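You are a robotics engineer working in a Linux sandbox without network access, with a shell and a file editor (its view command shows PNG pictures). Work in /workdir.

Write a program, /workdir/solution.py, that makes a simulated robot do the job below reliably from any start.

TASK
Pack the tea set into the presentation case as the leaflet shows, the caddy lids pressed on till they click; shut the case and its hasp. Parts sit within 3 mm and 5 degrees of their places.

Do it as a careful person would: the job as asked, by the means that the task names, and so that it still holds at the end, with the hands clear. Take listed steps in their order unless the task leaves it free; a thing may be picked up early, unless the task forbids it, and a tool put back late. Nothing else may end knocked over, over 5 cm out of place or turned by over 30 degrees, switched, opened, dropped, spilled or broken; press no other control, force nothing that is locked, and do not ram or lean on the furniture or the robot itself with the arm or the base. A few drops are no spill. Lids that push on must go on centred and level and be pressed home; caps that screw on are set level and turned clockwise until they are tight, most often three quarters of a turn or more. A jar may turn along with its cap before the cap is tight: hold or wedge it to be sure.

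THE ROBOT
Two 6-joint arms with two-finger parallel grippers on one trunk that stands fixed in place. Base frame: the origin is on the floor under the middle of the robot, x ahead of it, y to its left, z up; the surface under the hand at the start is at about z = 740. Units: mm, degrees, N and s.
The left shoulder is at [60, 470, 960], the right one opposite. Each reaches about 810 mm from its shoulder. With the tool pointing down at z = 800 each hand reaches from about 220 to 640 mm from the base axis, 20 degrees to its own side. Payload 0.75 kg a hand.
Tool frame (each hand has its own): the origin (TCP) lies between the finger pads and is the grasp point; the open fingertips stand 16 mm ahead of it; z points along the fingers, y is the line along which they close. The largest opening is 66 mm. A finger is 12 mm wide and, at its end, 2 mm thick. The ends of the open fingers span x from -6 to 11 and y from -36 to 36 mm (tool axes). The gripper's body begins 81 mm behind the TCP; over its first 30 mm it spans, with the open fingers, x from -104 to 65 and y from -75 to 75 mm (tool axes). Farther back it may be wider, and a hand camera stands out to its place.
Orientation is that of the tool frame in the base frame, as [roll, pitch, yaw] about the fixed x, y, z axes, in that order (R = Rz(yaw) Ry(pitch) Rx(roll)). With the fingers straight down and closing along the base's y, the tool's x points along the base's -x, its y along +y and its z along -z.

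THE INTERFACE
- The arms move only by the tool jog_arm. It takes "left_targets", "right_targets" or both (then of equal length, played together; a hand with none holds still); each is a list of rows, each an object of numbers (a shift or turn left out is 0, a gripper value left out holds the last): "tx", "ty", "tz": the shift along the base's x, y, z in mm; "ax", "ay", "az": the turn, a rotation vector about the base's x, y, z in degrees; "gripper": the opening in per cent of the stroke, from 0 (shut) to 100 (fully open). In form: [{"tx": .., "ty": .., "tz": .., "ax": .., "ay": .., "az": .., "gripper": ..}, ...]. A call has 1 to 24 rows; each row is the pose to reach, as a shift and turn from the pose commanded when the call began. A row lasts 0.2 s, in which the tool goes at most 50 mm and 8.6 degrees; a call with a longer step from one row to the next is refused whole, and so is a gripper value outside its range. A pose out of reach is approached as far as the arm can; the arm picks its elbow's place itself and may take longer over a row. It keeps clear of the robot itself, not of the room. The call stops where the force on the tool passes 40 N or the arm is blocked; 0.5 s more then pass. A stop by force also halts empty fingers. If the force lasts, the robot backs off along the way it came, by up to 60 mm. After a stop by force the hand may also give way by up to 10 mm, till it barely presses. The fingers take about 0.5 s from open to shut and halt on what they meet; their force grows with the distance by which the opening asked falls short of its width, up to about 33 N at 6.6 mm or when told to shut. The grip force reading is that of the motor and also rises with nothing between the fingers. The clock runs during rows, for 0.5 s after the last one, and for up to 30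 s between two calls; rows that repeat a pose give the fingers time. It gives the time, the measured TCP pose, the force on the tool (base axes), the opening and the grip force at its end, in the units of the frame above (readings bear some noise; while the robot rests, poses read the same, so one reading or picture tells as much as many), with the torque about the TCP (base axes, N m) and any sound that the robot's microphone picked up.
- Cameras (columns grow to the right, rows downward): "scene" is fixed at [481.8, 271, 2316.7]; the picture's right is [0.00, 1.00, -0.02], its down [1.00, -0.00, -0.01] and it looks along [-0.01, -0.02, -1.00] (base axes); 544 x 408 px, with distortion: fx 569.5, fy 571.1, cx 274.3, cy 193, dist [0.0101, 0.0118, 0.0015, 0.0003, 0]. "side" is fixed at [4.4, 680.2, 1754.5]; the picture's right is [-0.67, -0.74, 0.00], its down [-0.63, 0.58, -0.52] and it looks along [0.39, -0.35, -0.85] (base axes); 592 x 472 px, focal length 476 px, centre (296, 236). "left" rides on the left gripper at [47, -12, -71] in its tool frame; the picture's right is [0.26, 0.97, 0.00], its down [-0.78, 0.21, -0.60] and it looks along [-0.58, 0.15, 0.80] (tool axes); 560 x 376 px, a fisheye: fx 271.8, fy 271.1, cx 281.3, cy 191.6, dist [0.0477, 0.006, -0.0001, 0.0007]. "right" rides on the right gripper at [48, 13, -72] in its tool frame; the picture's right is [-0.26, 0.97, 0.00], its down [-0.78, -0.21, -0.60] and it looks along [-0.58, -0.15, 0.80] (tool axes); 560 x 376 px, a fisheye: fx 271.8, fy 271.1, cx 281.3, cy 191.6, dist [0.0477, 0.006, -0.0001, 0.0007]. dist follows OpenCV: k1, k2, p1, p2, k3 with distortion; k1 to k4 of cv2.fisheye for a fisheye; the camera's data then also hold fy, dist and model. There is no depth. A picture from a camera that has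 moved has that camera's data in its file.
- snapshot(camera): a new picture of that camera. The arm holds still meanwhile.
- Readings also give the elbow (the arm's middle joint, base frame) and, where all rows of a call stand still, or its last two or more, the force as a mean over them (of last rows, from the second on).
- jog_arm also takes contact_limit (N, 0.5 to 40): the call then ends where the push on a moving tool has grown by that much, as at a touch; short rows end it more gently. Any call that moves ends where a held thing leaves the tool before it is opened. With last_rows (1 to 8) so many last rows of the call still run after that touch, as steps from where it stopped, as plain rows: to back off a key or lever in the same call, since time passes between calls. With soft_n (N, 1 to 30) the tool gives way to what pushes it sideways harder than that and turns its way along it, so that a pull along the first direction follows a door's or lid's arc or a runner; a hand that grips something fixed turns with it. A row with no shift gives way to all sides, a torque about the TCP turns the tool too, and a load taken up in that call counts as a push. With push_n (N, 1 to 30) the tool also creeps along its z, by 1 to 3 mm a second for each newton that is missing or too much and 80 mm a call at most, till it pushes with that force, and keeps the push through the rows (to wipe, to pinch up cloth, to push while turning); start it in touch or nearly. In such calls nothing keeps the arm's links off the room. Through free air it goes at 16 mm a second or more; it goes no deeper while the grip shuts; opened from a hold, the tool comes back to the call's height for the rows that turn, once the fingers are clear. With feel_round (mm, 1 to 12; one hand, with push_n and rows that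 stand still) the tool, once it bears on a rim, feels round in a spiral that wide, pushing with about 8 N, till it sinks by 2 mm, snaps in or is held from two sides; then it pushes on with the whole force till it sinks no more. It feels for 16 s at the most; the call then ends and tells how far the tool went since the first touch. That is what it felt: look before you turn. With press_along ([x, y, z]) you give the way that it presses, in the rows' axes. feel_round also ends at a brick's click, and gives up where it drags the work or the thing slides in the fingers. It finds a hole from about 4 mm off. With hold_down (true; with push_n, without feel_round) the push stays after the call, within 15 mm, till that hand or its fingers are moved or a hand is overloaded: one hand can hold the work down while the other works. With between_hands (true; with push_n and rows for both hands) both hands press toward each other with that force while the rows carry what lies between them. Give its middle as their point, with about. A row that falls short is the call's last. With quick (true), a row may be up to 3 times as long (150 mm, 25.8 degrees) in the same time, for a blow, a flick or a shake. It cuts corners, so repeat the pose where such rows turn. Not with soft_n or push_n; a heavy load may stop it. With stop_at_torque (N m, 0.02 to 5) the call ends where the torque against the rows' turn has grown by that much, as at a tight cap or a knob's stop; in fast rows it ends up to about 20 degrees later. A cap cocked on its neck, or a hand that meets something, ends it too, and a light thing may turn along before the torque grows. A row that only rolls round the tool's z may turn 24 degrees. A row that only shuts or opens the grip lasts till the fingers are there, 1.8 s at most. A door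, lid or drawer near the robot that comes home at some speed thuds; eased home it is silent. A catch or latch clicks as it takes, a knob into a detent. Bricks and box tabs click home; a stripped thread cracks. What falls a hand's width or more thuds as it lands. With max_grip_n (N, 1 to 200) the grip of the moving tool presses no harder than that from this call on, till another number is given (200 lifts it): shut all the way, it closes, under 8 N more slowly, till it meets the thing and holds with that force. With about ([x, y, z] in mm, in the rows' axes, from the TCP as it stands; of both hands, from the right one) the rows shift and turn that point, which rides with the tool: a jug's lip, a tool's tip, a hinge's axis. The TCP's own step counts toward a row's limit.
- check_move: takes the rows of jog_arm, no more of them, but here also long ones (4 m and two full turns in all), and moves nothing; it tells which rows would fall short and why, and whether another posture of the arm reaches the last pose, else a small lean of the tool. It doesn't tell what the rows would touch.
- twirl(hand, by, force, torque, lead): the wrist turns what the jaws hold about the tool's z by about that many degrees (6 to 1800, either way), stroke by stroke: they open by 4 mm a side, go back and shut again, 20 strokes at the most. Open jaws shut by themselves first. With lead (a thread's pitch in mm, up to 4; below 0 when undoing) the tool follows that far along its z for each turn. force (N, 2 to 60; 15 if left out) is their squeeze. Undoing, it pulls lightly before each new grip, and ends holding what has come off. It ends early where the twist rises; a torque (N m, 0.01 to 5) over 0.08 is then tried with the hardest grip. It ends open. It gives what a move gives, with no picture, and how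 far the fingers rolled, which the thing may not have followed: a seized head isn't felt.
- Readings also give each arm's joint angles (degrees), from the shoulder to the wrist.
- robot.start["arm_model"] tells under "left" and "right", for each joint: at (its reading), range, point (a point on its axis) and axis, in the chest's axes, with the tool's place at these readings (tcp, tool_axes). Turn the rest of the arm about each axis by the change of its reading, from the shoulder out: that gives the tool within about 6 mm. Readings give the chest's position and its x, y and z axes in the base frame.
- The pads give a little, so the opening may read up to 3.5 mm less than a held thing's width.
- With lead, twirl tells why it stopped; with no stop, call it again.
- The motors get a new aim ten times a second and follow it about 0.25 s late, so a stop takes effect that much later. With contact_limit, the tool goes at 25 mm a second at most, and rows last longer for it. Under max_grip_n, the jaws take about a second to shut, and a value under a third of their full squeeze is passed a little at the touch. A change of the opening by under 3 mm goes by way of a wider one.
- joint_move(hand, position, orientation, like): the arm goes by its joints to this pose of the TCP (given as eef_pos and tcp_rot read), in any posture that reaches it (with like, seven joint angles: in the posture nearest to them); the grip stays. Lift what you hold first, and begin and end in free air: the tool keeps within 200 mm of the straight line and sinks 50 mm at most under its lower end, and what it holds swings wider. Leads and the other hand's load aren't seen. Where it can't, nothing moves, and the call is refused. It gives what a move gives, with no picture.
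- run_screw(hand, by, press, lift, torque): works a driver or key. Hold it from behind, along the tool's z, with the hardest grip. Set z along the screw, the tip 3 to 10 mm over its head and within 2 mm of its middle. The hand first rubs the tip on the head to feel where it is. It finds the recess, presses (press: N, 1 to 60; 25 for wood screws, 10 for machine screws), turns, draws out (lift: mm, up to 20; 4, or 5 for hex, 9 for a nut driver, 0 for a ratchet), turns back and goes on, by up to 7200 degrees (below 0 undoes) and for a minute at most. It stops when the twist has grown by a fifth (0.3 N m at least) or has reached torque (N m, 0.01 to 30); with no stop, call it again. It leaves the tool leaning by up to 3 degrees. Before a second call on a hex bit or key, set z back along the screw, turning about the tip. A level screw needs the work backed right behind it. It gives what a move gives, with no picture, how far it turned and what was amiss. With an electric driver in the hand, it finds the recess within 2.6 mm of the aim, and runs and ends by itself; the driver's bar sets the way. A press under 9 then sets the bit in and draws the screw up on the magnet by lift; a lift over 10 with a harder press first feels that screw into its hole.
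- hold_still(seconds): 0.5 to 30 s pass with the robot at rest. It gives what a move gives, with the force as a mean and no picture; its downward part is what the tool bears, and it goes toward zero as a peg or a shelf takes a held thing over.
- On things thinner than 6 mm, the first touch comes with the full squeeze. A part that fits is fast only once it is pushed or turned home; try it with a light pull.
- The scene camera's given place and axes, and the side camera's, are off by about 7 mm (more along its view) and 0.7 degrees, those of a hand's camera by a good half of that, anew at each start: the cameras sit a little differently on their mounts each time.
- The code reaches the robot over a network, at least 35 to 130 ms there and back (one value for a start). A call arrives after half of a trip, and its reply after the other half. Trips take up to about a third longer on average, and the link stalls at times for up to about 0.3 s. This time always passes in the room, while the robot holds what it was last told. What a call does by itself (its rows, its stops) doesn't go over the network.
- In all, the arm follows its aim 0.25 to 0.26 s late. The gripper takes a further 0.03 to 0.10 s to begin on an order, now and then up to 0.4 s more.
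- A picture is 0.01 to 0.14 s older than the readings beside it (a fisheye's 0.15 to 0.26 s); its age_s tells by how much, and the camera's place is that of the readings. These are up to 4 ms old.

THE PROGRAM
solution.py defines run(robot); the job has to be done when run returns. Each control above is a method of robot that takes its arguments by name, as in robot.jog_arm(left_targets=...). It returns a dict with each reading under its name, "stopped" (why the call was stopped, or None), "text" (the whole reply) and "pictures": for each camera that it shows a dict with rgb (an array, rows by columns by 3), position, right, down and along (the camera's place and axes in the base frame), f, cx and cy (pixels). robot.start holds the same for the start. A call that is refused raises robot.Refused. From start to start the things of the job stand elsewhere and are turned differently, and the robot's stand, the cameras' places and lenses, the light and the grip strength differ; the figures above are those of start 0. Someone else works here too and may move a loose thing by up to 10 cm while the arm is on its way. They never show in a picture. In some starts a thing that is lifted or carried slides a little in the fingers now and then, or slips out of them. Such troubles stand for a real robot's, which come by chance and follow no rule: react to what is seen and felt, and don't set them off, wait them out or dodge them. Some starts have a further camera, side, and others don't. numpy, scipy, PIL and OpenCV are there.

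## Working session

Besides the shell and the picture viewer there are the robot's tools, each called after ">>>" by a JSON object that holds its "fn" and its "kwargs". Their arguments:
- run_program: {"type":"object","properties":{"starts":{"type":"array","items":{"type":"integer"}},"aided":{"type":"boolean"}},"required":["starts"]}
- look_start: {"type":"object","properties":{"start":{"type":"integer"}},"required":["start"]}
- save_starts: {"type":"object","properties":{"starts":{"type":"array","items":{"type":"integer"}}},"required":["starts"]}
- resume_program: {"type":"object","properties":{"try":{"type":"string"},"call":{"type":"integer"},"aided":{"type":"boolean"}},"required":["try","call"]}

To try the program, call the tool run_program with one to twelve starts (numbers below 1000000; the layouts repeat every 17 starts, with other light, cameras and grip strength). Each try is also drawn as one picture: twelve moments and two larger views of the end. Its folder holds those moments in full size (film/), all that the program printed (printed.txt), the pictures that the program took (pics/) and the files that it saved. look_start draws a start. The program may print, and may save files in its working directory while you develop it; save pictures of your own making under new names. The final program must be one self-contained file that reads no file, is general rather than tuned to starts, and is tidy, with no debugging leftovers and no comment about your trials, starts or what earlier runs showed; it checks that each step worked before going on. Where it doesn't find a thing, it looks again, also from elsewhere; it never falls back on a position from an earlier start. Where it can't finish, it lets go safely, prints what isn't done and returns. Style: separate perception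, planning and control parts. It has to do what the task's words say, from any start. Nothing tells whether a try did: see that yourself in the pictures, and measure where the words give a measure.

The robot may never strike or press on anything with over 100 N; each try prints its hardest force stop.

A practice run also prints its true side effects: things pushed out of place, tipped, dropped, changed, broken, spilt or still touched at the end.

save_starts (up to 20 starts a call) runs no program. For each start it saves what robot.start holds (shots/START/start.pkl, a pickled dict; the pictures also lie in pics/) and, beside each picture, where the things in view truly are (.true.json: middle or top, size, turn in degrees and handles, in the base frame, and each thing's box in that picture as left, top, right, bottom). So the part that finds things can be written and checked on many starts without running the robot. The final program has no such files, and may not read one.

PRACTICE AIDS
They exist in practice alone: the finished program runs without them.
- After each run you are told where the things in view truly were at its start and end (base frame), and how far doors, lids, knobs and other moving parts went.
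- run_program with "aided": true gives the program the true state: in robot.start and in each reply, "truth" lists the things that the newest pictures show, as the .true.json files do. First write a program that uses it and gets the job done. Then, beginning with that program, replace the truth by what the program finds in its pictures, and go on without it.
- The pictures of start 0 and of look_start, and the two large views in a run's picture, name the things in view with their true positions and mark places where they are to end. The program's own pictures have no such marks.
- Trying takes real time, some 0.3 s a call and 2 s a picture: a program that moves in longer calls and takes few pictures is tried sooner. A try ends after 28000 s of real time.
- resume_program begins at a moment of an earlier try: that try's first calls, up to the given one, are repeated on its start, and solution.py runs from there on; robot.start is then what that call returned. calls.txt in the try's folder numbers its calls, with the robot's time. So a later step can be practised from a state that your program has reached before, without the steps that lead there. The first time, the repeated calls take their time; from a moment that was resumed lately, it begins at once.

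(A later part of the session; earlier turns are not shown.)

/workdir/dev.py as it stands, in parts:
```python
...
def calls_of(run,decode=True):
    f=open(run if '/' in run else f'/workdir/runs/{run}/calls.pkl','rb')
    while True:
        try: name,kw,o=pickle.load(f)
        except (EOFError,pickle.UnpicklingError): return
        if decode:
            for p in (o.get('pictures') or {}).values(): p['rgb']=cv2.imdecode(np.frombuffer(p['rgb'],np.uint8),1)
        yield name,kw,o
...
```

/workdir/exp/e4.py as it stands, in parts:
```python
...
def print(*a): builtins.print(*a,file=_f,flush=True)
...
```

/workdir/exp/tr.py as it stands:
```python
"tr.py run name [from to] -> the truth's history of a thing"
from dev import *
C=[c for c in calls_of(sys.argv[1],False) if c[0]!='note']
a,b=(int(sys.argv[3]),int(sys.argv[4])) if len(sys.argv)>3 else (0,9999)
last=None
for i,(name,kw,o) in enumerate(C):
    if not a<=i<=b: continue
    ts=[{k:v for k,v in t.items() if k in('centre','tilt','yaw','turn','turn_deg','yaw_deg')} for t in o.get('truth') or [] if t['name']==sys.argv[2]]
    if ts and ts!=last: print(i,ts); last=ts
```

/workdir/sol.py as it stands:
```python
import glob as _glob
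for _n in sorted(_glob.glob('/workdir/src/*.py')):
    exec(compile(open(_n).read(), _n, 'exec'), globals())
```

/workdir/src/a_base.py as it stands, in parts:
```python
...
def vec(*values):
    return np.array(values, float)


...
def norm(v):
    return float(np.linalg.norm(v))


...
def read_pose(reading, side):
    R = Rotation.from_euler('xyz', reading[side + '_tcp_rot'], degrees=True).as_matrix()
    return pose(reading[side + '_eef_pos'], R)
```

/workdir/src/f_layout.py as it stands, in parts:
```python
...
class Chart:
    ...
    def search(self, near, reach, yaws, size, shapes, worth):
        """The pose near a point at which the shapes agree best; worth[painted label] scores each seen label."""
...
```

>>> {"fn": "run_program", "kwargs": {"starts": [70,71,84,33,45,40], "aided": true}}

```text
start 70: the program ran to its end; ended at 1384 s after 773 calls; force stops 0; side effects: none; picture: runs/043_start70/film.png
truly, at the start (base frame, mm): presentation case middle [589.0, 68.0, 762.0], turned 10.0 degrees; teapot middle [469.0, 587.0, 765.0], turned -178.0 degrees; infuser middle [483.0, 262.0, 764.0], turned 94.0 degrees; teapot lid middle [292.0, 313.0, 760.0], turned -73.0 degrees; pitcher middle [331.0, 576.0, 765.0], turned -131.0 degrees; tea sieve middle [322.0, 172.0, 749.0], turned 132.0 degrees; red caddy middle [584.0, 303.0, 777.0], turned -26.0 degrees; green caddy middle [293.0, 379.0, 777.0], turned 95.0 degrees; bamboo saucer middle [551.0, -339.0, 755.0], turned 54.0 degrees; flowered cup middle [335.0, -46.0, 757.0], turned -35.0 degrees; bamboo saucer middle [296.0, -313.0, 755.0], turned 132.0 degrees; flowered cup middle [529.0, -445.0, 757.0], turned -9.0 degrees; bamboo saucer middle [514.0, -177.0, 755.0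], turned 8.0 degrees; flowered cup middle [330.0, -222.0, 765.0], turned -14.0 degrees; bamboo saucer middle [447.0, -333.0, 755.0], turned 143.0 degrees; flowered cup middle [714.0, -213.0, 757.0], turned 158.0 degrees
truly, at the end (base frame, mm): presentation case middle [468.0, 55.0, 762.0], turned -91.0 degrees; teapot middle [525.0, 146.0, 774.0], turned -90.0 degrees; infuser middle [525.0, 144.0, 785.0], turned -150.0 degrees; teapot lid middle [524.0, 144.0, 808.0], turned 177.0 degrees; pitcher middle [523.0, 43.0, 777.0], turned -138.0 degrees; tea sieve middle [523.0, 43.0, 801.0], turned 74.0 degrees; red caddy middle [523.0, -20.0, 781.0], turned 147.0 degrees; green caddy middle [523.0, -71.0, 781.0], turned -28.0 degrees; bamboo saucer middle [446.0, -55.0, 779.0], turned 120.0 degrees; flowered cup middle [447.0, 166.0, 793.0], turned -57.0 degrees; bamboo saucer middle [447.0, 18.0, 779.0], turned -42.0 degrees; flowered cup middle [445.0, -56.0, 793.0], turned 36.0 degrees; bamboo saucer middle [448.0, 166.0, 779.0], turned -82.0 degrees; flowered cup middle [447.0, 91.0, 793.0], turned 40.0 degrees; bamboo saucer middle [447.0, 93.0, 779.0], turned 37.0 degrees; flowered cup middle [448.0, 18.0, 793.0], turned 162.0 degrees
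turning the case toward the robot: the red caddy is not seen where it was set down
packing the red caddy: the red caddy is not where it was
packing the green caddy: the green caddy is not where it was
DONE
calls 773 cpu 152 case [483.3  59.6] -91.02463754246794 missing []

start 71: the program ran to its end; ended at 1370 s after 794 calls; force stops 0; side effects: none; picture: runs/043_start71/film.png
truly, at the start (base frame, mm): presentation case middle [521.0, 20.0, 762.0], turned -90.0 degrees; teapot middle [356.0, 286.0, 773.0], turned -147.0 degrees; infuser middle [598.0, 255.0, 764.0], turned 56.0 degrees; teapot lid middle [506.0, 322.0, 760.0], turned -47.0 degrees; pitcher middle [406.0, 383.0, 773.0], turned 7.0 degrees; tea sieve middle [598.0, 532.0, 749.0], turned 171.0 degrees; red caddy middle [586.0, 393.0, 777.0], turned 163.0 degrees; green caddy middle [318.0, 392.0, 769.0], turned 156.0 degrees; bamboo saucer middle [512.0, -291.0, 755.0], turned -178.0 degrees; flowered cup middle [348.0, -109.0, 757.0], turned 157.0 degrees; bamboo saucer middle [379.0, -334.0, 755.0], turned 75.0 degrees; flowered cup middle [765.0, -260.0, 757.0], turned 16.0 degrees; bamboo saucer middle [527.0, -199.0, 755.0], turned -45.0 degrees; flowered cup middle [312.0, -240.0, 759.0], turned -35.0 degrees; bamboo saucer middle [638.0, -409.0, 755.0], turned 30.0 degrees; flowered cup middle [535.0, -456.0, 759.0], turned 0.0 degrees
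truly, at the end (base frame, mm): presentation case middle [471.0, 19.0, 762.0], turned -92.0 degrees; teapot middle [529.0, 108.0, 774.0], turned -91.0 degrees; infuser middle [529.0, 107.0, 785.0], turned -126.0 degrees; teapot lid middle [529.0, 107.0, 808.0], turned -160.0 degrees; pitcher middle [526.0, 6.0, 777.0], turned -97.0 degrees; tea sieve middle [525.0, 6.0, 801.0], turned 126.0 degrees; red caddy middle [524.0, -54.0, 781.0], turned 157.0 degrees; green caddy middle [523.0, -106.0, 781.0], turned 3.0 degrees; bamboo saucer middle [451.0, 58.0, 779.0], turned -169.0 degrees; flowered cup middle [451.0, 131.0, 793.0], turned 157.0 degrees; bamboo saucer middle [447.0, -16.0, 779.0], turned 55.0 degrees; bamboo saucer middle [452.0, 130.0, 779.0], turned -43.0 degrees; flowered cup middle [449.0, 58.0, 793.0], turned -175.0 degrees; bamboo saucer middle [445.0, -91.0, 779.0], turned 53.0 degrees; flowered cup middle [447.0, -91.0, 793.0], turned -123.0 degrees; bamboo scoop middle [397.0, 22.0, 782.0], turned 88.0 degrees
packing the infuser: the infuser has slipped out of the fingers
packing the red lid: the red lid is not where it was
DONE
calls 794 cpu 154 case [479.5  20.2] -91.40831485650573 missing []

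start 84: the program ran to its end; ended at 1275 s after 756 calls; force stops 0; side effects: none; picture: runs/043_start84/film.png
truly, at the start (base frame, mm): presentation case middle [651.0, -146.0, 762.0], turned -178.0 degrees; teapot middle [281.0, 314.0, 770.0], turned 99.0 degrees; infuser middle [321.0, -68.0, 756.0], turned -50.0 degrees; teapot lid middle [333.0, 217.0, 760.0], turned 6.0 degrees; pitcher middle [511.0, 318.0, 773.0], turned 63.0 degrees; tea sieve middle [329.0, 63.0, 757.0], turned -134.0 degrees; red caddy middle [481.0, 123.0, 777.0], turned 23.0 degrees; green caddy middle [621.0, 17.0, 769.0], turned -68.0 degrees; bamboo saucer middle [325.0, -162.0, 747.0], turned 98.0 degrees; flowered cup middle [548.0, -425.0, 765.0], turned -10.0 degrees; bamboo saucer middle [409.0, -631.0, 751.0], turned 66.0 degrees; flowered cup middle [781.0, -419.0, 757.0], turned -21.0 degrees; bamboo saucer middle [282.0, -528.0, 755.0], turned -49.0 degrees; flowered cup middle [296.0, -341.0, 765.0], turned -86.0 degrees; bamboo saucer middle [408.0, -513.0, 755.0], turned 172.0 degrees; flowered cup middle [529.0, -569.0, 765.0], turned 128.0 degrees
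truly, at the end (base frame, mm): presentation case middle [483.0, -149.0, 762.0], turned -93.0 degrees; teapot middle [544.0, -63.0, 774.0], turned -93.0 degrees; infuser middle [542.0, -65.0, 785.0], turned -38.0 degrees; teapot lid middle [543.0, -65.0, 808.0], turned 11.0 degrees; pitcher middle [538.0, -163.0, 777.0], turned 36.0 degrees; tea sieve middle [539.0, -164.0, 801.0], turned 98.0 degrees; red caddy middle [534.0, -225.0, 781.0], turned 124.0 degrees; green caddy middle [534.0, -276.0, 781.0], turned 16.0 degrees; bamboo saucer middle [466.0, -37.0, 779.0], turned 84.0 degrees; flowered cup middle [461.0, -111.0, 793.0], turned 31.0 degrees; bamboo saucer middle [455.0, -259.0, 779.0], turned 136.0 degrees; bamboo saucer middle [460.0, -185.0, 779.0], turned 1.0 degrees; flowered cup middle [467.0, -36.0, 793.0], turned -65.0 degrees; bamboo saucer middle [462.0, -111.0, 779.0], turned -131.0 degrees; flowered cup middle [459.0, -185.0, 793.0], turned 175.0 degrees; bamboo scoop middle [409.0, -147.0, 782.0], turned -93.0 degrees
DONE
calls 756 cpu 163 case [ 482.8 -152.2] -92.87736113599729 missing []

start 33: the program ran to its end; ended at 1369 s after 810 calls; force stops 0; side effects: none; picture: runs/043_start33/film.png
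truly, at the start (base frame, mm): presentation case middle [651.0, -146.0, 762.0], turned -178.0 degrees; teapot middle [281.0, 314.0, 770.0], turned 99.0 degrees; infuser middle [321.0, -68.0, 756.0], turned -50.0 degrees; teapot lid middle [333.0, 217.0, 760.0], turned 6.0 degrees; pitcher middle [511.0, 318.0, 773.0], turned 63.0 degrees; tea sieve middle [329.0, 63.0, 757.0], turned -134.0 degrees; red caddy middle [481.0, 123.0, 777.0], turned 23.0 degrees; green caddy middle [621.0, 17.0, 769.0], turned -68.0 degrees; bamboo saucer middle [325.0, -162.0, 747.0], turned 98.0 degrees; flowered cup middle [548.0, -425.0, 765.0], turned -10.0 degrees; bamboo saucer middle [409.0, -631.0, 751.0], turned 66.0 degrees; flowered cup middle [781.0, -419.0, 757.0], turned -21.0 degrees; bamboo saucer middle [282.0, -528.0, 755.0], turned -49.0 degrees; flowered cup middle [296.0, -341.0, 765.0], turned -86.0 degrees; bamboo saucer middle [408.0, -513.0, 755.0], turned 172.0 degrees; flowered cup middle [529.0, -569.0, 765.0], turned 128.0 degrees
truly, at the end (base frame, mm): presentation case middle [484.0, -137.0, 762.0], turned -94.0 degrees; teapot middle [545.0, -50.0, 774.0], turned -96.0 degrees; infuser middle [545.0, -52.0, 785.0], turned -101.0 degrees; teapot lid middle [546.0, -52.0, 808.0], turned 3.0 degrees; pitcher middle [537.0, -152.0, 777.0], turned 32.0 degrees; tea sieve middle [538.0, -151.0, 801.0], turned -139.0 degrees; red caddy middle [535.0, -213.0, 781.0], turned 24.0 degrees; green caddy middle [530.0, -266.0, 781.0], turned 16.0 degrees; bamboo saucer middle [470.0, -24.0, 779.0], turned 99.0 degrees; flowered cup middle [465.0, -98.0, 793.0], turned 31.0 degrees; bamboo saucer middle [456.0, -245.0, 779.0], turned 109.0 degrees; bamboo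 saucer middle [459.0, -173.0, 779.0], turned 16.0 degrees; flowered cup middle [470.0, -23.0, 793.0], turned 4.0 degrees; bamboo saucer middle [465.0, -98.0, 779.0], turned -131.0 degrees; flowered cup middle [457.0, -245.0, 793.0], turned 168.0 degrees; bamboo scoop middle [411.0, -131.0, 782.0], turned -94.0 degrees
packing the pitcher: the pitcher has slipped out of the fingers
packing the saucer 4: the saucer cannot be set down as it is held
DONE
calls 810 cpu 153 case [ 488.9 -138.9] -94.46580929056988 missing []

start 45: the program ran to its end; ended at 1334 s after 766 calls; force stops 0; side effects: none; picture: runs/043_start45/film.png
truly, at the start (base frame, mm): presentation case middle [544.0, 66.0, 762.0], turned 179.0 degrees; teapot middle [320.0, 513.0, 773.0], turned -62.0 degrees; infuser middle [319.0, 351.0, 764.0], turned 148.0 degrees; teapot lid middle [432.0, 573.0, 752.0], turned -130.0 degrees; pitcher middle [525.0, 378.0, 773.0], turned 179.0 degrees; tea sieve middle [289.0, 210.0, 749.0], turned -118.0 degrees; red caddy middle [510.0, 276.0, 777.0], turned 47.0 degrees; green caddy middle [613.0, 419.0, 777.0], turned 165.0 degrees; bamboo saucer middle [311.0, 115.0, 747.0], turned -151.0 degrees; flowered cup middle [392.0, -421.0, 757.0], turned 49.0 degrees; bamboo saucer middle [356.0, -304.0, 755.0], turned 166.0 degrees; flowered cup middle [317.0, -11.0, 757.0], turned 18.0 degrees; bamboo saucer middle [422.0, -117.0, 754.0], turned 125.0 degrees; flowered cup middle [685.0, -256.0, 757.0], turned -168.0 degrees; bamboo saucer middle [532.0, -246.0, 755.0], turned -112.0 degrees; flowered cup middle [500.0, -420.0, 757.0], turned 115.0 degrees
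truly, at the end (base frame, mm): presentation case middle [467.0, 66.0, 762.0], turned -92.0 degrees; teapot middle [526.0, 155.0, 774.0], turned -93.0 degrees; infuser middle [526.0, 153.0, 785.0], turned 27.0 degrees; teapot lid middle [527.0, 153.0, 808.0], turned 82.0 degrees; pitcher middle [524.0, 53.0, 777.0], turned 110.0 degrees; tea sieve middle [522.0, 53.0, 801.0], turned -52.0 degrees; red caddy middle [520.0, -10.0, 781.0], turned 12.0 degrees; green caddy middle [520.0, -61.0, 781.0], turned 70.0 degrees; bamboo saucer middle [449.0, 177.0, 779.0], turned -113.0 degrees; flowered cup middle [442.0, -44.0, 793.0], turned 98.0 degrees; flowered cup middle [449.0, 176.0, 793.0], turned -99.0 degrees; bamboo saucer middle [448.0, 104.0, 779.0], turned -63.0 degrees; flowered cup middle [446.0, 104.0, 793.0], turned -137.0 degrees; bamboo saucer middle [446.0, 30.0, 779.0], turned -90.0 degrees; flowered cup middle [447.0, 29.0, 793.0], turned 126.0 degrees; bamboo scoop middle [394.0, 68.0, 782.0], turned -92.0 degrees
turning the case toward the robot: the saucer is not where it was
DONE
calls 766 cpu 135 case [471.6  65.3] -91.86034033271244 missing []

start 40: the program ran to its end; ended at 536 s after 242 calls; force stops 0; side effects: none; picture: runs/043_start40/film.png
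truly, at the start (base frame, mm): presentation case middle [566.0, 143.0, 762.0], turned 175.0 degrees; teapot middle [445.0, 588.0, 773.0], turned -163.0 degrees; infuser middle [428.0, 456.0, 764.0], turned -47.0 degrees; teapot lid middle [516.0, 371.0, 760.0], turned 2.0 degrees; pitcher middle [616.0, 382.0, 773.0], turned 14.0 degrees; tea sieve middle [351.0, 479.0, 757.0], turned -91.0 degrees; red caddy middle [447.0, 386.0, 777.0], turned 16.0 degrees; green caddy middle [617.0, 454.0, 777.0], turned -100.0 degrees; bamboo saucer middle [369.0, -102.0, 755.0], turned -6.0 degrees; flowered cup middle [487.0, -137.0, 765.0], turned 10.0 degrees; bamboo saucer middle [360.0, -188.0, 755.0], turned 152.0 degrees; flowered cup middle [374.0, -283.0, 765.0], turned -149.0 degrees; bamboo saucer middle [592.0, -314.0, 755.0], turned 75.0 degrees; flowered cup middle [603.0, -112.0, 765.0], turned 145.0 degrees; bamboo saucer middle [546.0, -230.0, 755.0], turned 107.0 degrees; flowered cup middle [722.0, -200.0, 757.0], turned 136.0 degrees
truly, at the end (base frame, mm): presentation case middle [477.0, 131.0, 762.0], turned -90.0 degrees; teapot middle [532.0, 222.0, 774.0], turned -89.0 degrees; infuser middle [416.0, 545.0, 764.0], turned 68.0 degrees; teapot lid middle [516.0, 371.0, 760.0], turned 2.0 degrees; pitcher middle [533.0, 118.0, 777.0], turned -97.0 degrees; tea sieve middle [351.0, 479.0, 757.0], turned -91.0 degrees; red caddy middle [447.0, 386.0, 777.0], turned 16.0 degrees; green caddy middle [617.0, 454.0, 777.0], turned -100.0 degrees; bamboo saucer middle [369.0, -102.0, 755.0], turned -6.0 degrees; flowered cup middle [487.0, -137.0, 765.0], turned 10.0 degrees; bamboo saucer middle [360.0, -188.0, 755.0], turned 152.0 degrees; flowered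 cup middle [374.0, -283.0, 765.0], turned -149.0 degrees; bamboo saucer middle [592.0, -314.0, 755.0], turned 75.0 degrees; flowered cup middle [603.0, -112.0, 765.0], turned 145.0 degrees; bamboo saucer middle [546.0, -230.0, 755.0], turned 107.0 degrees; flowered cup middle [722.0, -200.0, 757.0], turned 136.0 degrees
packing the infuser: the infuser has slipped out of the fingers
packing the infuser: the infuser cannot be taken as it lies
packing the infuser: the infuser cannot be taken as it lies
packing the infuser: the infuser cannot be taken as it lies
packing the infuser: the infuser cannot be taken as it lies
FAILED packing the infuser has failed
Not done: the infuser is not packed; the sieve is not packed; the teapot lid is not packed; the red caddy is not packed; the green caddy is not packed; the red lid is not packed; the green lid is not packed; the saucer 1 is not packed; the saucer 2 is not packed; the saucer 3 is not packed; the saucer 4 is not packed; the cup 1 is not packed; the cup 2 is not packed; the cup 3 is not packed; the cup 4 is not packed; the scoop is not packed; the lid is not shut; the hasp is not shut.
calls 242 cpu 205 case [478.3 135.9] -89.84159035625764 missing []
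```

```bash
cd /workdir; grep -n -A28 "packing the infuser" runs/043_start40/log.txt | cut -c1-200 | head -40; ./py exp/tr.py 043_start40 "infuser" | tail -12; cat src/e_turned.py
```

```text
46:== checkpoint 103 packing the infuser t 194.3 cpu 36
47- leg infuser left risk 0.19 lean 0 tilt 0 final
48-   hover #105 infuser merit 0.88 d [ 0.8 -0.1 -0.  -0.   0.  -0. ] tilt 0.0 {'c': '24/25', 'l': '36/43'} 
49-   hover #107 infuser merit 0.81 d [-0.   0.1 -0.   0.  -0.  -0. ] tilt 0.0 {'c': '10/11', 'l': '32/38'} 
50-   reached [ 0.6  0.3 -0.1]
51-   grip [1.4 0.4 0. ] gap 45.2 width 45.82608695652174
52-   lifted gap 45.0 force 6.5
53-   put risk 0.07
54-   call 112 jog_arm {'stopped': 'stopped in row 7 (left hand): the held thing left the tool; the commanded pose is now the measured one'}
55-!! trouble: the infuser has slipped out of the fingers 
56-   case seen [(92352, 100.0)]
57-  stock [('infuser', np.float64(0.71), array([411., 549., 764.]), 180), ('green caddy', np.float64(0.8), array([613., 458., 777.]), 0)] unsure 0 spots 1 missing []
58:== checkpoint 142 packing the infuser t 255.3 cpu 43
59-!! trouble: the infuser cannot be taken as it lies 
60-   case seen [(92424, 100.0)]
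61-  stock [('infuser', np.float64(0.71), array([411., 551., 765.]), 180)] unsure 0 spots 2 missing []
62:== checkpoint 172 packing the infuser t 330.1 cpu 80
63-!! trouble: the infuser cannot be taken as it lies 
64-   case seen [(92672, 100.0)]
65-  stock [('infuser', np.float64(0.76), array([411., 550., 764.]), 180)] unsure 0 spots 1 missing []
66:== checkpoint 204 packing the infuser t 411.3 cpu 131
67-!! trouble: the infuser cannot be taken as it lies 
68-   case seen [(92408, 100.0)]
69-  stock [('infuser', np.float64(0.64), array([411., 551., 764.]), 180)] unsure 1 spots 3 missing ['infuser']
70-  stock [('infuser', np.float64(0.72), array([411., 551., 764.]), 180)] unsure 0 spots 0 missing []
71:== checkpoint 239 packing the infuser t 504.6 cpu 179
72-!! trouble: the infuser cannot be taken as it lies 
73-== checkpoint 239 giving up t 504.6 cpu 204
74-   case seen [(92376, 100.0)]
75-== checkpoint 242 end t 536.2 cpu 205
0 [{'centre': [428.0, 456.0, 764.0], 'yaw': -47.0, 'tilt': 0}]
110 [{'centre': [428.0, 457.0, 765.0], 'yaw': -47.0, 'tilt': 0}]
111 [{'centre': [429.0, 456.0, 788.0], 'yaw': -47.0, 'tilt': 0}]
112 [{'centre': [416.0, 545.0, 764.0], 'yaw': 68.0, 'tilt': 180}]

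# ======================================================================
# Shapes: the parts of the tea set. A part's frame lies in the middle of its foot, z along its axis.
# ======================================================================

CHINA, STEEL, WOOD, KNOB = bits(GREY), bits(GREY, DARK) | MIRROR, bits(BROWN), bits(NAVY, CLOTH)
RED_PAINT, GREEN_PAINT = bits(RED, RUST, BROWN), bits(GREEN, OLIVE)


class Turned:
    """A round part.

    profile: (radius, height, materials from there up) of its outside; rings: (radius, height, change of colour, kind)
    of further edges; tilts: how it can come to rest; grip: (height, depth in the fingers) at which it is held;
    holds: (shift along x, azimuth) of the ways to hold it.
    """
    round, holds = True, [(0.0, azimuth) for azimuth in range(0, 360, 15)]

    def __init__(self, name, profile, rings, tilts, grip):
        self.name, self.rings, self.tilts, self.grip = name, rings, tilts, grip
        self.profile = np.array([row[:2] for row in profile], float)
        self.skins = np.array([row[2] for row in profile])
        self.radius, self.height = self.profile.max(0)
        self.span = self.radius
        self.width = 2 * float(self.radius_at(grip[0]))
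        self.middle = vec(0, 0, self.height / 2)
        a = (np.arange(36) + 0.5) * 2 * np.pi / 36
        self.radial = np.c_[np.cos(a), np.sin(a), 0 * a]
        self.body = (self.profile[:, None, :1] * self.radial[::2] + self.profile[:, None, 1:] * UP).reshape(-1, 3)
        self.hulls, self.core = [self.body], self

    def radius_at(self, heights):
        return np.interp(heights, self.profile[:, 1], self.profile[:, 0], left=0.0, right=0.0)

    def distance(self, points):
        h = points[..., 2]
        side = np.hypot(points[..., 0], points[..., 1]) - np.interp(h, self.profile[:, 1], self.profile[:, 0])
        end = np.maximum(-h, h - self.height)
        return np.hypot(np.maximum(side, 0), np.maximum(end, 0)) + np.minimum(np.maximum(side, end), 0)

    def pierced(self, eye, points, front_only):
        """Whether the lines of sight to the points run through the part."""
        d = unit(points - eye)
        level = (self.profile[:, 1] - points[:, 2:]) / np.where(np.abs(d[:, 2:]) < 1e-3, 1e-3, d[:, 2:])
        nearest = -np.sum(points[:, :2] * d[:, :2], 1) / (np.sum(d[:, :2] ** 2, 1) + 1e-9)
        t = np.c_[level, nearest[:, None] * vec(0.15, 0.5, 1.0)]
        q = points[:, None] + t[..., None] * d[:, None]
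        limit = np.c_[np.broadcast_to(self.profile[:, 0], level.shape), self.radius_at(q[:, -3:, 2])]
        inside = np.hypot(q[..., 0], q[..., 1]) < limit - 0.06
        return np.any(inside & (t < -0.3) if front_only else inside, 1)

    def silhouette(self, eye):
        r, h = self.profile.T
        count = len(self.radial)
        radial = np.tile(self.radial, (len(r), 1))
        points = np.repeat(r, count)[:, None] * radial + np.repeat(h, count)[:, None] * UP
        pieces = [Edges(points, np.c_[-radial[:, 1], radial[:, 0], radial[:, 2]], radial, ANY_CHANGE,
                        np.repeat(self.skins | np.roll(self.skins, 1) * (h > 0), count))
                  [(np.repeat(r, count) > 16.8) | (np.arange(len(points)) % 2 == 0)]]
        away, toward = math.hypot(eye[0], eye[1]) + 1e-6, math.atan2(eye[1], eye[0])
        for k in np.flatnonzero(np.diff(h) > 2.5):
            cosine = (r[k] + (eye[2] - h[k]) * (r[k + 1] - r[k]) / (h[k + 1] - h[k])) / away
            for sign in (1, -1) if abs(cosine) < 1 else ():
                out = bearing(math.degrees(toward + sign * math.acos(cosine)))
                a, b = r[k] * out + h[k] * UP, r[k + 1] * out + h[k + 1] * UP
                seen = math.sqrt(max(norm(b - a) ** 2 - float((b - a) @ unit(a - eye)) ** 2, 0.0))
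                if seen > 2.1:
                    pieces.append(Edges.line(a, b, out, ANY_CHANGE, round(seen / 4), self.skins[k]))
        edges = Edges.join(pieces)
        edges = edges[~self.pierced(eye, edges.point, False)]
        outward = unit(np.cross(edges.tangent, edges.point - eye))
        from_axis = edges.point - UP * np.clip(edges.point[:, 2:], 1.0, self.height - 1.0)
        sign = np.sign(np.sum(outward * from_axis, 1))
        return Edges(edges.point, edges.tangent, outward * sign[:, None], ANY_CHANGE, edges.inside)

    def outline(self, eye):
        pieces = [self.silhouette(eye)]
        for radius, height, change, kind in self.rings:
            ring = Edges.circle(height * UP, radius, change, 28)
            if kind == 'mouth':
                opening = ring.point + (eye - ring.point) * (self.height - height) / max(eye[2] - height, 1e-3)
                clear = np.hypot(opening[:, 0], opening[:, 1]) < self.profile[-1, 0] - 1.5
                pieces.append(ring[clear & (eye[2] > height + 15)])
            elif kind == 'knob':
                pieces.append(ball_edges(eye, height * UP, radius, change))
            else:
                facing = np.sum(ring.outward * unit(eye - ring.point), 1) > 0.25
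                keep = facing & ~self.pierced(eye, ring.point, True) & ((eye[2] > height + 2) | (kind == 'band'))
                pieces.append(Edges(ring.point, ring.tangent, -UP, change)[keep])
        return Edges.join(pieces)


def ball_edges(eye, centre, radius, change):
    """The outline of a ball on a lid, as far as the lid does not hide it."""
    edges = Edges.circle(np.zeros(3), radius, change, 12).placed(pose(centre, turn_onto(UP, unit(eye - centre))))
    return edges[(edges.point[:, 2] > centre[2] - 0.6 * radius) & (eye[2] > centre[2])]


class Teapot(Turned):
    """A round body with a spout toward -x and a handle toward +x; these are (x, height, radius) along their middles."""
    round, holds = False, [(0.0, end + azimuth) for end in (0, 180) for azimuth in range(-30, 31, 15)]
    TUBES = (np.array([(-32, 19.5, 5.4), (-41, 23, 5.0), (-46, 33, 4.3), (-49, 41, 3.9), (-55, 46.5, 3.6)]),
             np.array([(29, 38.5, 3.2), (38, 40, 3.2), (46, 35, 3.2), (48.6, 27, 3.2), (46, 19, 3.2), (39, 15, 3.2),
                       (32, 14, 3.2)]))
    TUBE_BOX = (vec(-58.0, -5.5, 11.0), vec(52.0, 5.5, 49.0))

    def __init__(self, *args):
        super().__init__(*args)
        self.hulls, self.span, self.core = [self.body, box_points(*self.TUBE_BOX)], 58.0, Turned(*args)

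    def distance(self, points):
        return np.minimum(super().distance(points), box_distance(points, *self.TUBE_BOX))

    def tubes(self, eye):
        pieces = []
        for tube in self.TUBES:
            knots = np.insert(tube, 1, 0.0, 1)
            samples = np.concatenate([knots[:-1] + t * np.diff(knots, axis=0) for t in (0.25, 0.75)])
            along = np.tile(unit(np.diff(knots[:, :3], axis=0)), (2, 1))
            across = unit(np.cross(along, samples[:, :3] - eye))
            pieces += [Edges(samples[:, :3] + side * samples[:, 3:], along, side, ANY_CHANGE, CHINA)
                       for side in (across, -across)]
        tubes = Edges.join(pieces)
        return tubes[~self.pierced(eye, tubes.point, False)]

    def outline(self, eye):
        return Edges.join([super().outline(eye), self.tubes(eye)])


class Scoop:
    """A trough along x, open at both ends."""
    name, round, tilts, grip = 'scoop', False, (0,), (14.0, 12.0)
    holds = [(x, azimuth) for x in (0.0, -8.0, 8.0, -16.0, 16.0) for azimuth in (0, 180)]
    half_length, radius, inner, height = 55.0, 12.1, 9.7, 15.8
    width, span, middle = 2 * radius, 56.0, vec(0, 0, height / 2)

    def __init__(self):
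        self.box = vec(-self.half_length, -self.radius, 0.0), vec(self.half_length, self.radius, self.height)
        self.body = np.array([(x, sign * y, z) for x in np.linspace(-1, 1, 23) * self.half_length for sign in (1, -1)
                              for y, z in ((6.0, 0.0), (11.0, 6.0), (self.radius, self.height))])
        self.hulls, self.core = [self.body], self

    def distance(self, points):
        return box_distance(points, *self.box)

    def outline(self, eye):
        pieces, angles = [], np.radians(np.linspace(-65.0, 65.0, 9))
        for sign in (1, -1):
            for y, change in ((self.radius, -BRIGHTER), (self.inner, BRIGHTER)):
                end = vec(self.half_length - 2, sign * y, self.height)
                pieces.append(Edges.line(end * vec(-1, 1, 1), end, vec(0, sign, 0), change, 16))
            end, out = vec(sign * self.half_length, 0.0, self.height), vec(sign, 0, 0)
            across = np.c_[0 * angles, np.sin(angles), -np.cos(angles)]
            pieces.append(Edges(end + self.inner * across, np.cross(across, out), out, ANY_CHANGE))
            for y in (self.inner, -self.radius):
                pieces.append(Edges.line(end + vec(0, y, 0), end + vec(0, y + self.radius - self.inner, 0), out, ANY_CHANGE, 2))
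        return Edges.join(pieces)


def caddy(name, paint, change):
    return Turned(name, [(20.8, 0, paint | MIRROR), (21.0, 44, paint | MIRROR), (19.5, 44.1, STEEL), (19.3, 56.5, STEEL), (18.2, 58, STEEL)],
                  [(18.4, 58, ANY_CHANGE, 'rim'), (21.0, 43.4, change, 'band')], (0, 90), (37.0, 8.0))


def caddy_lid(name, paint):
    return Turned(name, [(21.2, 0, paint), (21.4, 13.1, paint), (20.7, 14, paint)],
                  [(21.0, 13.6, ANY_CHANGE, 'rim')], (0,), (7.5, 11.0))


TEAPOT = Teapot('teapot', [(r, h, CHINA) for r, h in ((20, 0), (26.7, 7), (29.8, 14), (30, 22), (30, 30), (28.9, 38),
                                                       (23, 44), (23, 50))],
                [(19.5, 50, BRIGHTER, 'mouth'), (23, 50, ANY_CHANGE, 'rim')], (0,), (32.0, 12.0))
PITCHER = Turned('pitcher', [(r, h, CHINA) for r, h in ((17.7, 0), (17.7, 3), (25.6, 10.9), (25.8, 49), (25.8, 50))],
                 [(22.8, 50, BRIGHTER, 'mouth'), (25.9, 49.6, ANY_CHANGE, 'rim')], (0, 90, 180), (38.0, 8.0))
INFUSER = Turned('infuser', [(r, h, STEEL) for r, h in ((14, 0), (16.9, 3), (17.1, 30.6), (22.8, 30.7), (23, 33))],
                 [(15.7, 33, BRIGHTER, 'mouth'), (23, 33, ANY_CHANGE, 'rim')], (0, 80, 90, 180), (32.0, 11.0))
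SIEVE = Turned('sieve', [(r, h, CHINA) for r, h in ((18, 0), (21.5, 7), (27.2, 12), (28.1, 18), (28, 19))],
               [(25.4, 19, BRIGHTER, 'mouth'), (28, 18.6, ANY_CHANGE, 'rim')], (0, 180), (16.0, 9.0))
POT_LID = Turned('teapot lid', [(14, 0, CHINA), (14, 7, CHINA), (22.7, 7.1, CHINA), (23.1, 8.9, CHINA),
                                (5, 14, KNOB), (6.5, 19.5, KNOB), (4.5, 23.5, KNOB)],
                 [(6.0, 19.0, -BLUER, 'knob')], (0, 38), (19.5, 12.0))
RED_CADDY, GREEN_CADDY = caddy('red caddy', RED_PAINT, REDDER), caddy('green caddy', GREEN_PAINT, vec(-0.6, 1, -0.4))
CADDY_LIDS = RED_LID, GREEN_LID = caddy_lid('red lid', RED_PAINT), caddy_lid('green lid', GREEN_PAINT)
SAUCER = Turned('saucer', [(27.6, 0, WOOD), (28.1, 13.2, WOOD), (27.9, 13.8, WOOD)],
                [(14.9, 4.8, ANY_CHANGE, 'mouth'), (28, 13.5, ANY_CHANGE, 'rim')], (0,), (11.5, 12.0))
CUP = Turned('cup', [(r, h, CHINA) for r, h in ((12.3, 0), (12.3, 3), (16.5, 7.1), (20.8, 14), (22.9, 23), (25, 33.5),
                                                (24.9, 34))],
             [(23.1, 34, BRIGHTER, 'mouth'), (25, 33.6, ANY_CHANGE, 'rim')], (0, 63, 180), (32.5, 7.0))
SCOOP = Scoop()
TEAPOT_NECK = Turned('teapot', [(23, 0, CHINA), (23, 10.3, CHINA), (6.5, 15.4, KNOB), (6.5, 25, KNOB)], [], (0,), (6.0, 12.5))

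TEA_SET = {TEAPOT: 1, PITCHER: 1, INFUSER: 1, SIEVE: 1, POT_LID: 1, RED_CADDY: 1, GREEN_CADDY: 1, RED_LID: 1,
           GREEN_LID: 1, SAUCER: 4, CUP: 4, SCOOP: 1}


class Part:
    """One thing of the set, at a pose; merit tells how well the pictures bore that out.

    place is where it is packed; refused tells whether it has been found sitting badly at one.
    """

    def __init__(self, shape, T, merit=0.0):
        self.shape, self.T, self.merit, self.place, self.refused = shape, T, merit, None, False

    @property
    def middle(self):
        return apply(self.T, self.shape.middle)

    @property
    def top(self):
        return apply(self.T, UP * self.shape.height)

    @property
    def tilt(self):
        return angle_between(self.T[:3, 2], UP)

    def hulls(self):
        return [apply(self.T, hull) for hull in self.shape.hulls]
```

```bash
cd /workdir; cat exp/sl.py | head -30; for f in $(grep -l "slipped" runs/0[234]*/log.txt); do echo "$(dirname $f | cut -c6-): $(grep -A4 'trouble.*slipped' $f | grep 'slipped\|stock' | sed 's/np.float64//g; s/array//g; s/.*trouble: the//; s/has slipped.*//; s/unsure.*missing//' | tr -d '()' | tr '\n' ' ' | cut -c1-200)"; done
```

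```text
"all slips: where the hand was"
from mk import *
np.set_printoptions(precision=0,suppress=True,linewidth=200)
for f in sorted(glob.glob('runs/*/log.txt')):
    txt=open(f).read()
    if 'held thing left' not in txt: continue
    run=f.split('/')[1]; C=[c for c in calls_of(run,False) if c[0]!='note']
    import re
    for m in re.finditer(r"call (\d+) jog_arm (.*held thing left.*)\n(.*)",txt):
        i=int(m[1]); name,k,o=C[i]; side='left' if 'left_targets' in k else 'right'; rows=k[side+'_targets']
        j=i-1
        while not (C[j][0]=='jog_arm' and 'max_grip_n' in C[j][1]) and j>0: j-=1
        g=np.array(C[j][2][side+'_eef_pos']); p=np.array(o[side+'_eef_pos']); row=int(re.search(r'row (\d+)',m[2])[1])
        v=np.diff([[0,0,0]]+[[r['tx'],r['ty'],r['tz']] for r in rows],axis=0)
        print(run,i,m[3][16:32],'calls since grip',i-j,'row %d/%d'%(row,len(rows)),'grip at',g,'moved',p-g,'step',v[max(row-2,0)],'t %.1f'%(o['time_s']-C[j][2]['time_s']),'force',C[j][1].get('max_grip_n'),o.get('heard'))
021_start6:  teapot    stock ['teapot', 0.75, [471., 492., 773.], 0]  [] 
023_start4:  saucer    stock ['saucer', 0.81, [334.,   5., 747.], 0]  [] 
025_start2:  scoop    stock ['scoop', 0.85, [ 416., -163.,  756.], 0]  []  scoop    stock ['scoop', 0.57, [ 420., -166.,  756.], 0]  [] 
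031_start4:  infuser    stock []  ['infuser']   stock []  ['infuser'] 
038_start4:  red caddy    stock ['red caddy', 0.86, [380., 269., 777.], 0]  []  saucer    stock ['saucer', 0.83, [ 554., -486.,  747.], 0]  [] 
038_start41:  teapot    stock ['teapot', 0.79, [306., 349., 773.], 0]  [] 
038_start47:  saucer    stock ['saucer', 0.79, [268.,  55., 747.], 0]  [] 
038_start49:  cup    stock ['cup', 0.67, [465., 210., 794.], 19]  ['cup']   stock ['cup', 0.78, [464., 209., 797.], 20]  [] 
038_start6:  saucer    stock ['saucer', 0.69, [452., 239., 778.], 1]  ['saucer']   stock ['saucer', 0.77, [452., 238., 778.], 1]  [] 
039_start55:  sieve    stock ['sieve', 0.77, [357.,  92., 750.], 0]  []  infuser    stock []  ['infuser']   stock []  ['infuser'] 
039_start57:  sieve    stock []  ['sieve']   stock []  ['sieve'] 
040_start72:  scoop    stock ['scoop', 0.86, [ 423., -468.,  753.], 5]  [] 
043_start33:  pitcher    stock ['pitcher', 0.84, [327., -11., 765.], 0, 'cup', 0.53, [ 779., -431.,  757.], 0]  ['cup']   stock ['cup', 0.53, [ 775., -430.,  757.], 0]  [] 
043_start40:  infuser    stock ['infuser', 0.71, [411., 549., 764.], 180, 'green caddy', 0.8, [613., 458., 777.], 0]  [] 
043_start71:  infuser    stock ['infuser', 0.78, [542., 261., 767.], 80]  [] 
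```

```bash
cd /workdir; cat > exp/sl2.py <<'E'
"all slips: where the part went, in the tool's frame"
from mk import *
import re
np.set_printoptions(precision=0,suppress=True,linewidth=250)
NM={'saucer':'bamboo saucer','cup':'flowered cup','sieve':'tea sieve','scoop':'bamboo scoop'}
for f in sorted(glob.glob('runs/*/log.txt')):
    txt=open(f).read()
    if 'held thing left' not in txt: continue
    run=f.split('/')[1]; C=[c for c in calls_of(run,False) if c[0]!='note']
    for m in re.finditer(r"call (\d+) jog_arm (.*held thing left.*)\n.*trouble: the (.*) has slipped",txt):
        i=int(m[1])
        if i>=len(C): continue
        name,k,o=C[i]; side='left' if 'left_targets' in k else 'right'; rows=k[side+'_targets']
        j=i-1
        while not (C[j][0]=='jog_arm' and C[j][1][side+'_targets'][0].get('gripper')==0) and j>0: j-=1
        T=read_pose(o,side); g=read_pose(C[j][2],side); row=int(re.search(r'row (\d+)',m[2])[1])
        v=np.diff([[0,0,0]]+[[r['tx'],r['ty'],r['tz']] for r in rows],axis=0)
        nm=NM.get(m[3],m[3]); ts=[t for c in C[i:i+4] for t in c[2].get('truth') or [] if t['name']==nm]
        t=min(ts,key=lambda t:norm(vec(*t['centre'])-T[:3,3]),default=None)
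        d=t and vec(*t['centre'])-T[:3,3]
        print(run,i,m[3],'row %d/%d'%(row,len(rows)),'t %.1f'%(o['time_s']-C[j][2]['time_s']),'F',C[i-1][2].get(side+'_finger_force'),'moved',T[:3,3]-g[:3,3],'step',v[max(row-2,0)],'| fell',d if t else None,'tool',d*vec(1,1,0)@T[:3,:3] if t else '','tilt',t and t['tilt'],o.get('heard'))
E
./py exp/sl2.py
```

```text
021_start6 52 teapot row 11/24 t 9.8 F 19.9 moved [  30. -126.   93.] step [ 0. -4.  0.] | fell [   7.   18. -111.] tool [-19.   2.  -1.] tilt 0 thud
023_start4 153 saucer row 7/12 t 3.4 F 18.2 moved [55. 12. 56.] step [28. 10.  0.] | fell [-53. -10. -71.] tool [ 24. -49.   0.] tilt 0 None
025_start2 557 scoop row 8/23 t 3.5 F 18.1 moved [-13.  29.  77.] step [-6. 13.  0.] | fell None tool  tilt None None
025_start2 595 scoop row 3/23 t 2.5 F 0.0 moved [ 2.  0. 44.] step [-0. -1. 29.] | fell None tool  tilt None None
031_start4 109 infuser row 4/4 t 2.3 F 19.3 moved [ 2. -1. 26.] step [-0.  0.  8.] | fell [-127.   32. -706.] tool [110. -67.  19.] tilt 26 None
038_start4 187 red caddy row 9/19 t 3.8 F 32.6 moved [-77.  17.  56.] step [  3. -32.   2.] | fell [  4.  34. -73.] tool [15. 30.  0.] tilt 0 None
038_start4 493 saucer row 8/21 t 3.7 F 10.4 moved [-20.  99.  97.] step [-10.  31.  -0.] | fell [  28. -107. -113.] tool [ -11. -110.   -1.] tilt 0 None
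038_start41 95 teapot row 8/21 t 4.6 F 18.9 moved [ 58. -39.  73.] step [ 20. -16.   2.] | fell [-64.  36. -92.] tool [12. 72.  2.] tilt 0 None
038_start47 357 saucer row 8/19 t 4.6 F 9.7 moved [37. -7. 62.] step [13. -2.  0.] | fell [-36.  15. -77.] tool [ 27. -27.  -2.] tilt 0 None
038_start49 668 cup row 8/21 t 3.5 F 9.9 moved [ 34. -22.  50.] step [14. -7. -2.] | fell [-25.  23. -64.] tool [-18.  29.   2.] tilt 21 None
038_start6 363 saucer row 5/5 t 2.4 F 9.3 moved [-0.  0. 30.] step [-0.  0.  8.] | fell [ -3.   4. -50.] tool [ 5.  2. -0.] tilt 0 None
039_start55 53 sieve row 4/4 t 2.2 F 12.1 moved [ 1. -0. 26.] step [-0.  0.  8.] | fell [ -5.   2. -44.] tool [ 5. -3. -0.] tilt 0 None
039_start55 188 infuser row 8/24 t 3.6 F 12.5 moved [ 29. -12.  87.] step [10. -5.  0.] | fell [ -15.  322. -806.] tool [287. 141.  40.] tilt 91 thud, thud
039_start57 136 sieve row 9/24 t 3.9 F 10.0 moved [-25. -29.  75.] step [ 14. -10.   3.] | fell [ -8588.  22097. -60853.] tool [12254. 20240. -1496.] tilt 124 crash
040_start72 592 scoop row 4/4 t 2.1 F 9.7 moved [-0.  0. 26.] step [-0. -0.  8.] | fell None tool  tilt None None
043_start33 175 pitcher row 8/17 t 3.8 F 17.7 moved [ 51. -71.  66.] step [ 16. -30.  -1.] | fell [-62.  68. -93.] tool [-32.  86.   6.] tilt 0 None
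043_start40 112 infuser row 7/24 t 3.5 F 6.5 moved [  6. -14.  94.] step [ 1. -8.  0.] | fell [ -22.  100. -121.] tool [  9. 102.  -7.] tilt 180 None
043_start71 138 infuser row 8/24 t 4.0 F 6.5 moved [-64.  23. 124.] step [-0. -4. -2.] | fell [   2.  -22. -146.] tool [22. -2.  3.] tilt 79 None
```

```bash
cd /workdir; grep -n "\.grip\b\|\.width\|opening(\|ring_grasps\|see_in_hand" src/*.py exp/mock.py exp/wrap.py exp/rec.py | grep -v "lens\.\|self.height, self.width" | cut -c1-210
```

```text
src/e_turned.py:20:        self.name, self.rings, self.tilts, self.grip = name, rings, tilts, grip
src/e_turned.py:25:        self.width = 2 * float(self.radius_at(grip[0]))
src/j_eyes.py:64:            seen = see_in_hand(view, arm.pose, arm.load.shape, arm.hold)
src/j_track.py:77:def see_in_hand(view, tool, shape, hold):
src/j_track.py:80:    pad = apply(T, UP * shape.grip[0])
src/l_grasp.py:11:def opening(shape, play):
src/l_grasp.py:12:    return min(shape.width + play, FULL_GAP)
src/l_grasp.py:15:def ring_grasps(shape, leans):
src/l_grasp.py:17:    height, depth = shape.grip
src/l_grasp.py:109:        self.grasps = ring_grasps(self.shape, self.leans)
src/l_grasp.py:119:            self.known[key] = pose_risks(arm, poses, opening(self.shape, OPEN_PLAY), self.ground, self.others[arm], 1.0)
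src/l_grasp.py:126:        return pose_risks(arm, poses, opening(self.shape, RELEASE_PLAY), self.ground, others, dip), poses
src/l_haul.py:99:        self.merit, self.arm, self.width, self.grasp, self.way = merit, arm, width, grasp, way
src/m_control.py:119:        if self.load and gap is None and self.gap < self.load.shape.width - 7.0:
src/o_handle.py:31:        self.rig.travel(arm, backed_off(part.T @ leg.grasp, HOVER), opening(shape, OPEN_PLAY))
src/o_handle.py:42:        say('   grip', arm.miss(part.T @ leg.grasp), 'gap', arm.gap, 'width', shape.width)  #DEV
src/o_handle.py:43:        if not shape.width - 6.0 < arm.gap < shape.width + 3.0:
src/o_handle.py:46:        hold[1, 3] -= apply(hold, UP * shape.grip[0])[1]
src/o_handle.py:167:        T, gap = seat @ arm.hold, opening(part.shape, RELEASE_PLAY)
src/o_handle.py:224:            rig.take_hold(arm, grasp, TEAPOT_NECK.width, LIGHT_GRIP)
src/o_handle.py:227:            arm.set_gap(opening(TEAPOT_NECK, RELEASE_PLAY))
src/o_handle.py:264:        say(' haul', arm.side, haul.width, haul.grasp[:2, 3], 'lean %.0f' % lean_of(haul.grasp), len(haul.way), '%.2f' % haul.merit)  #DEV
src/o_handle.py:265:        self.rig.take_hold(arm, haul.grasp, haul.width, FULL_GRIP)
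src/o_handle.py:277:        arm.set_gap(haul.width + OPEN_PLAY)
exp/mock.py:28:                        s.gap[side]=26 if s.rig.world.lid_touched else p.shape.width-1 if k['max_grip_n']<100 else s.gap0-14
exp/mock.py:48:stub('see_in_hand',_ih)
```

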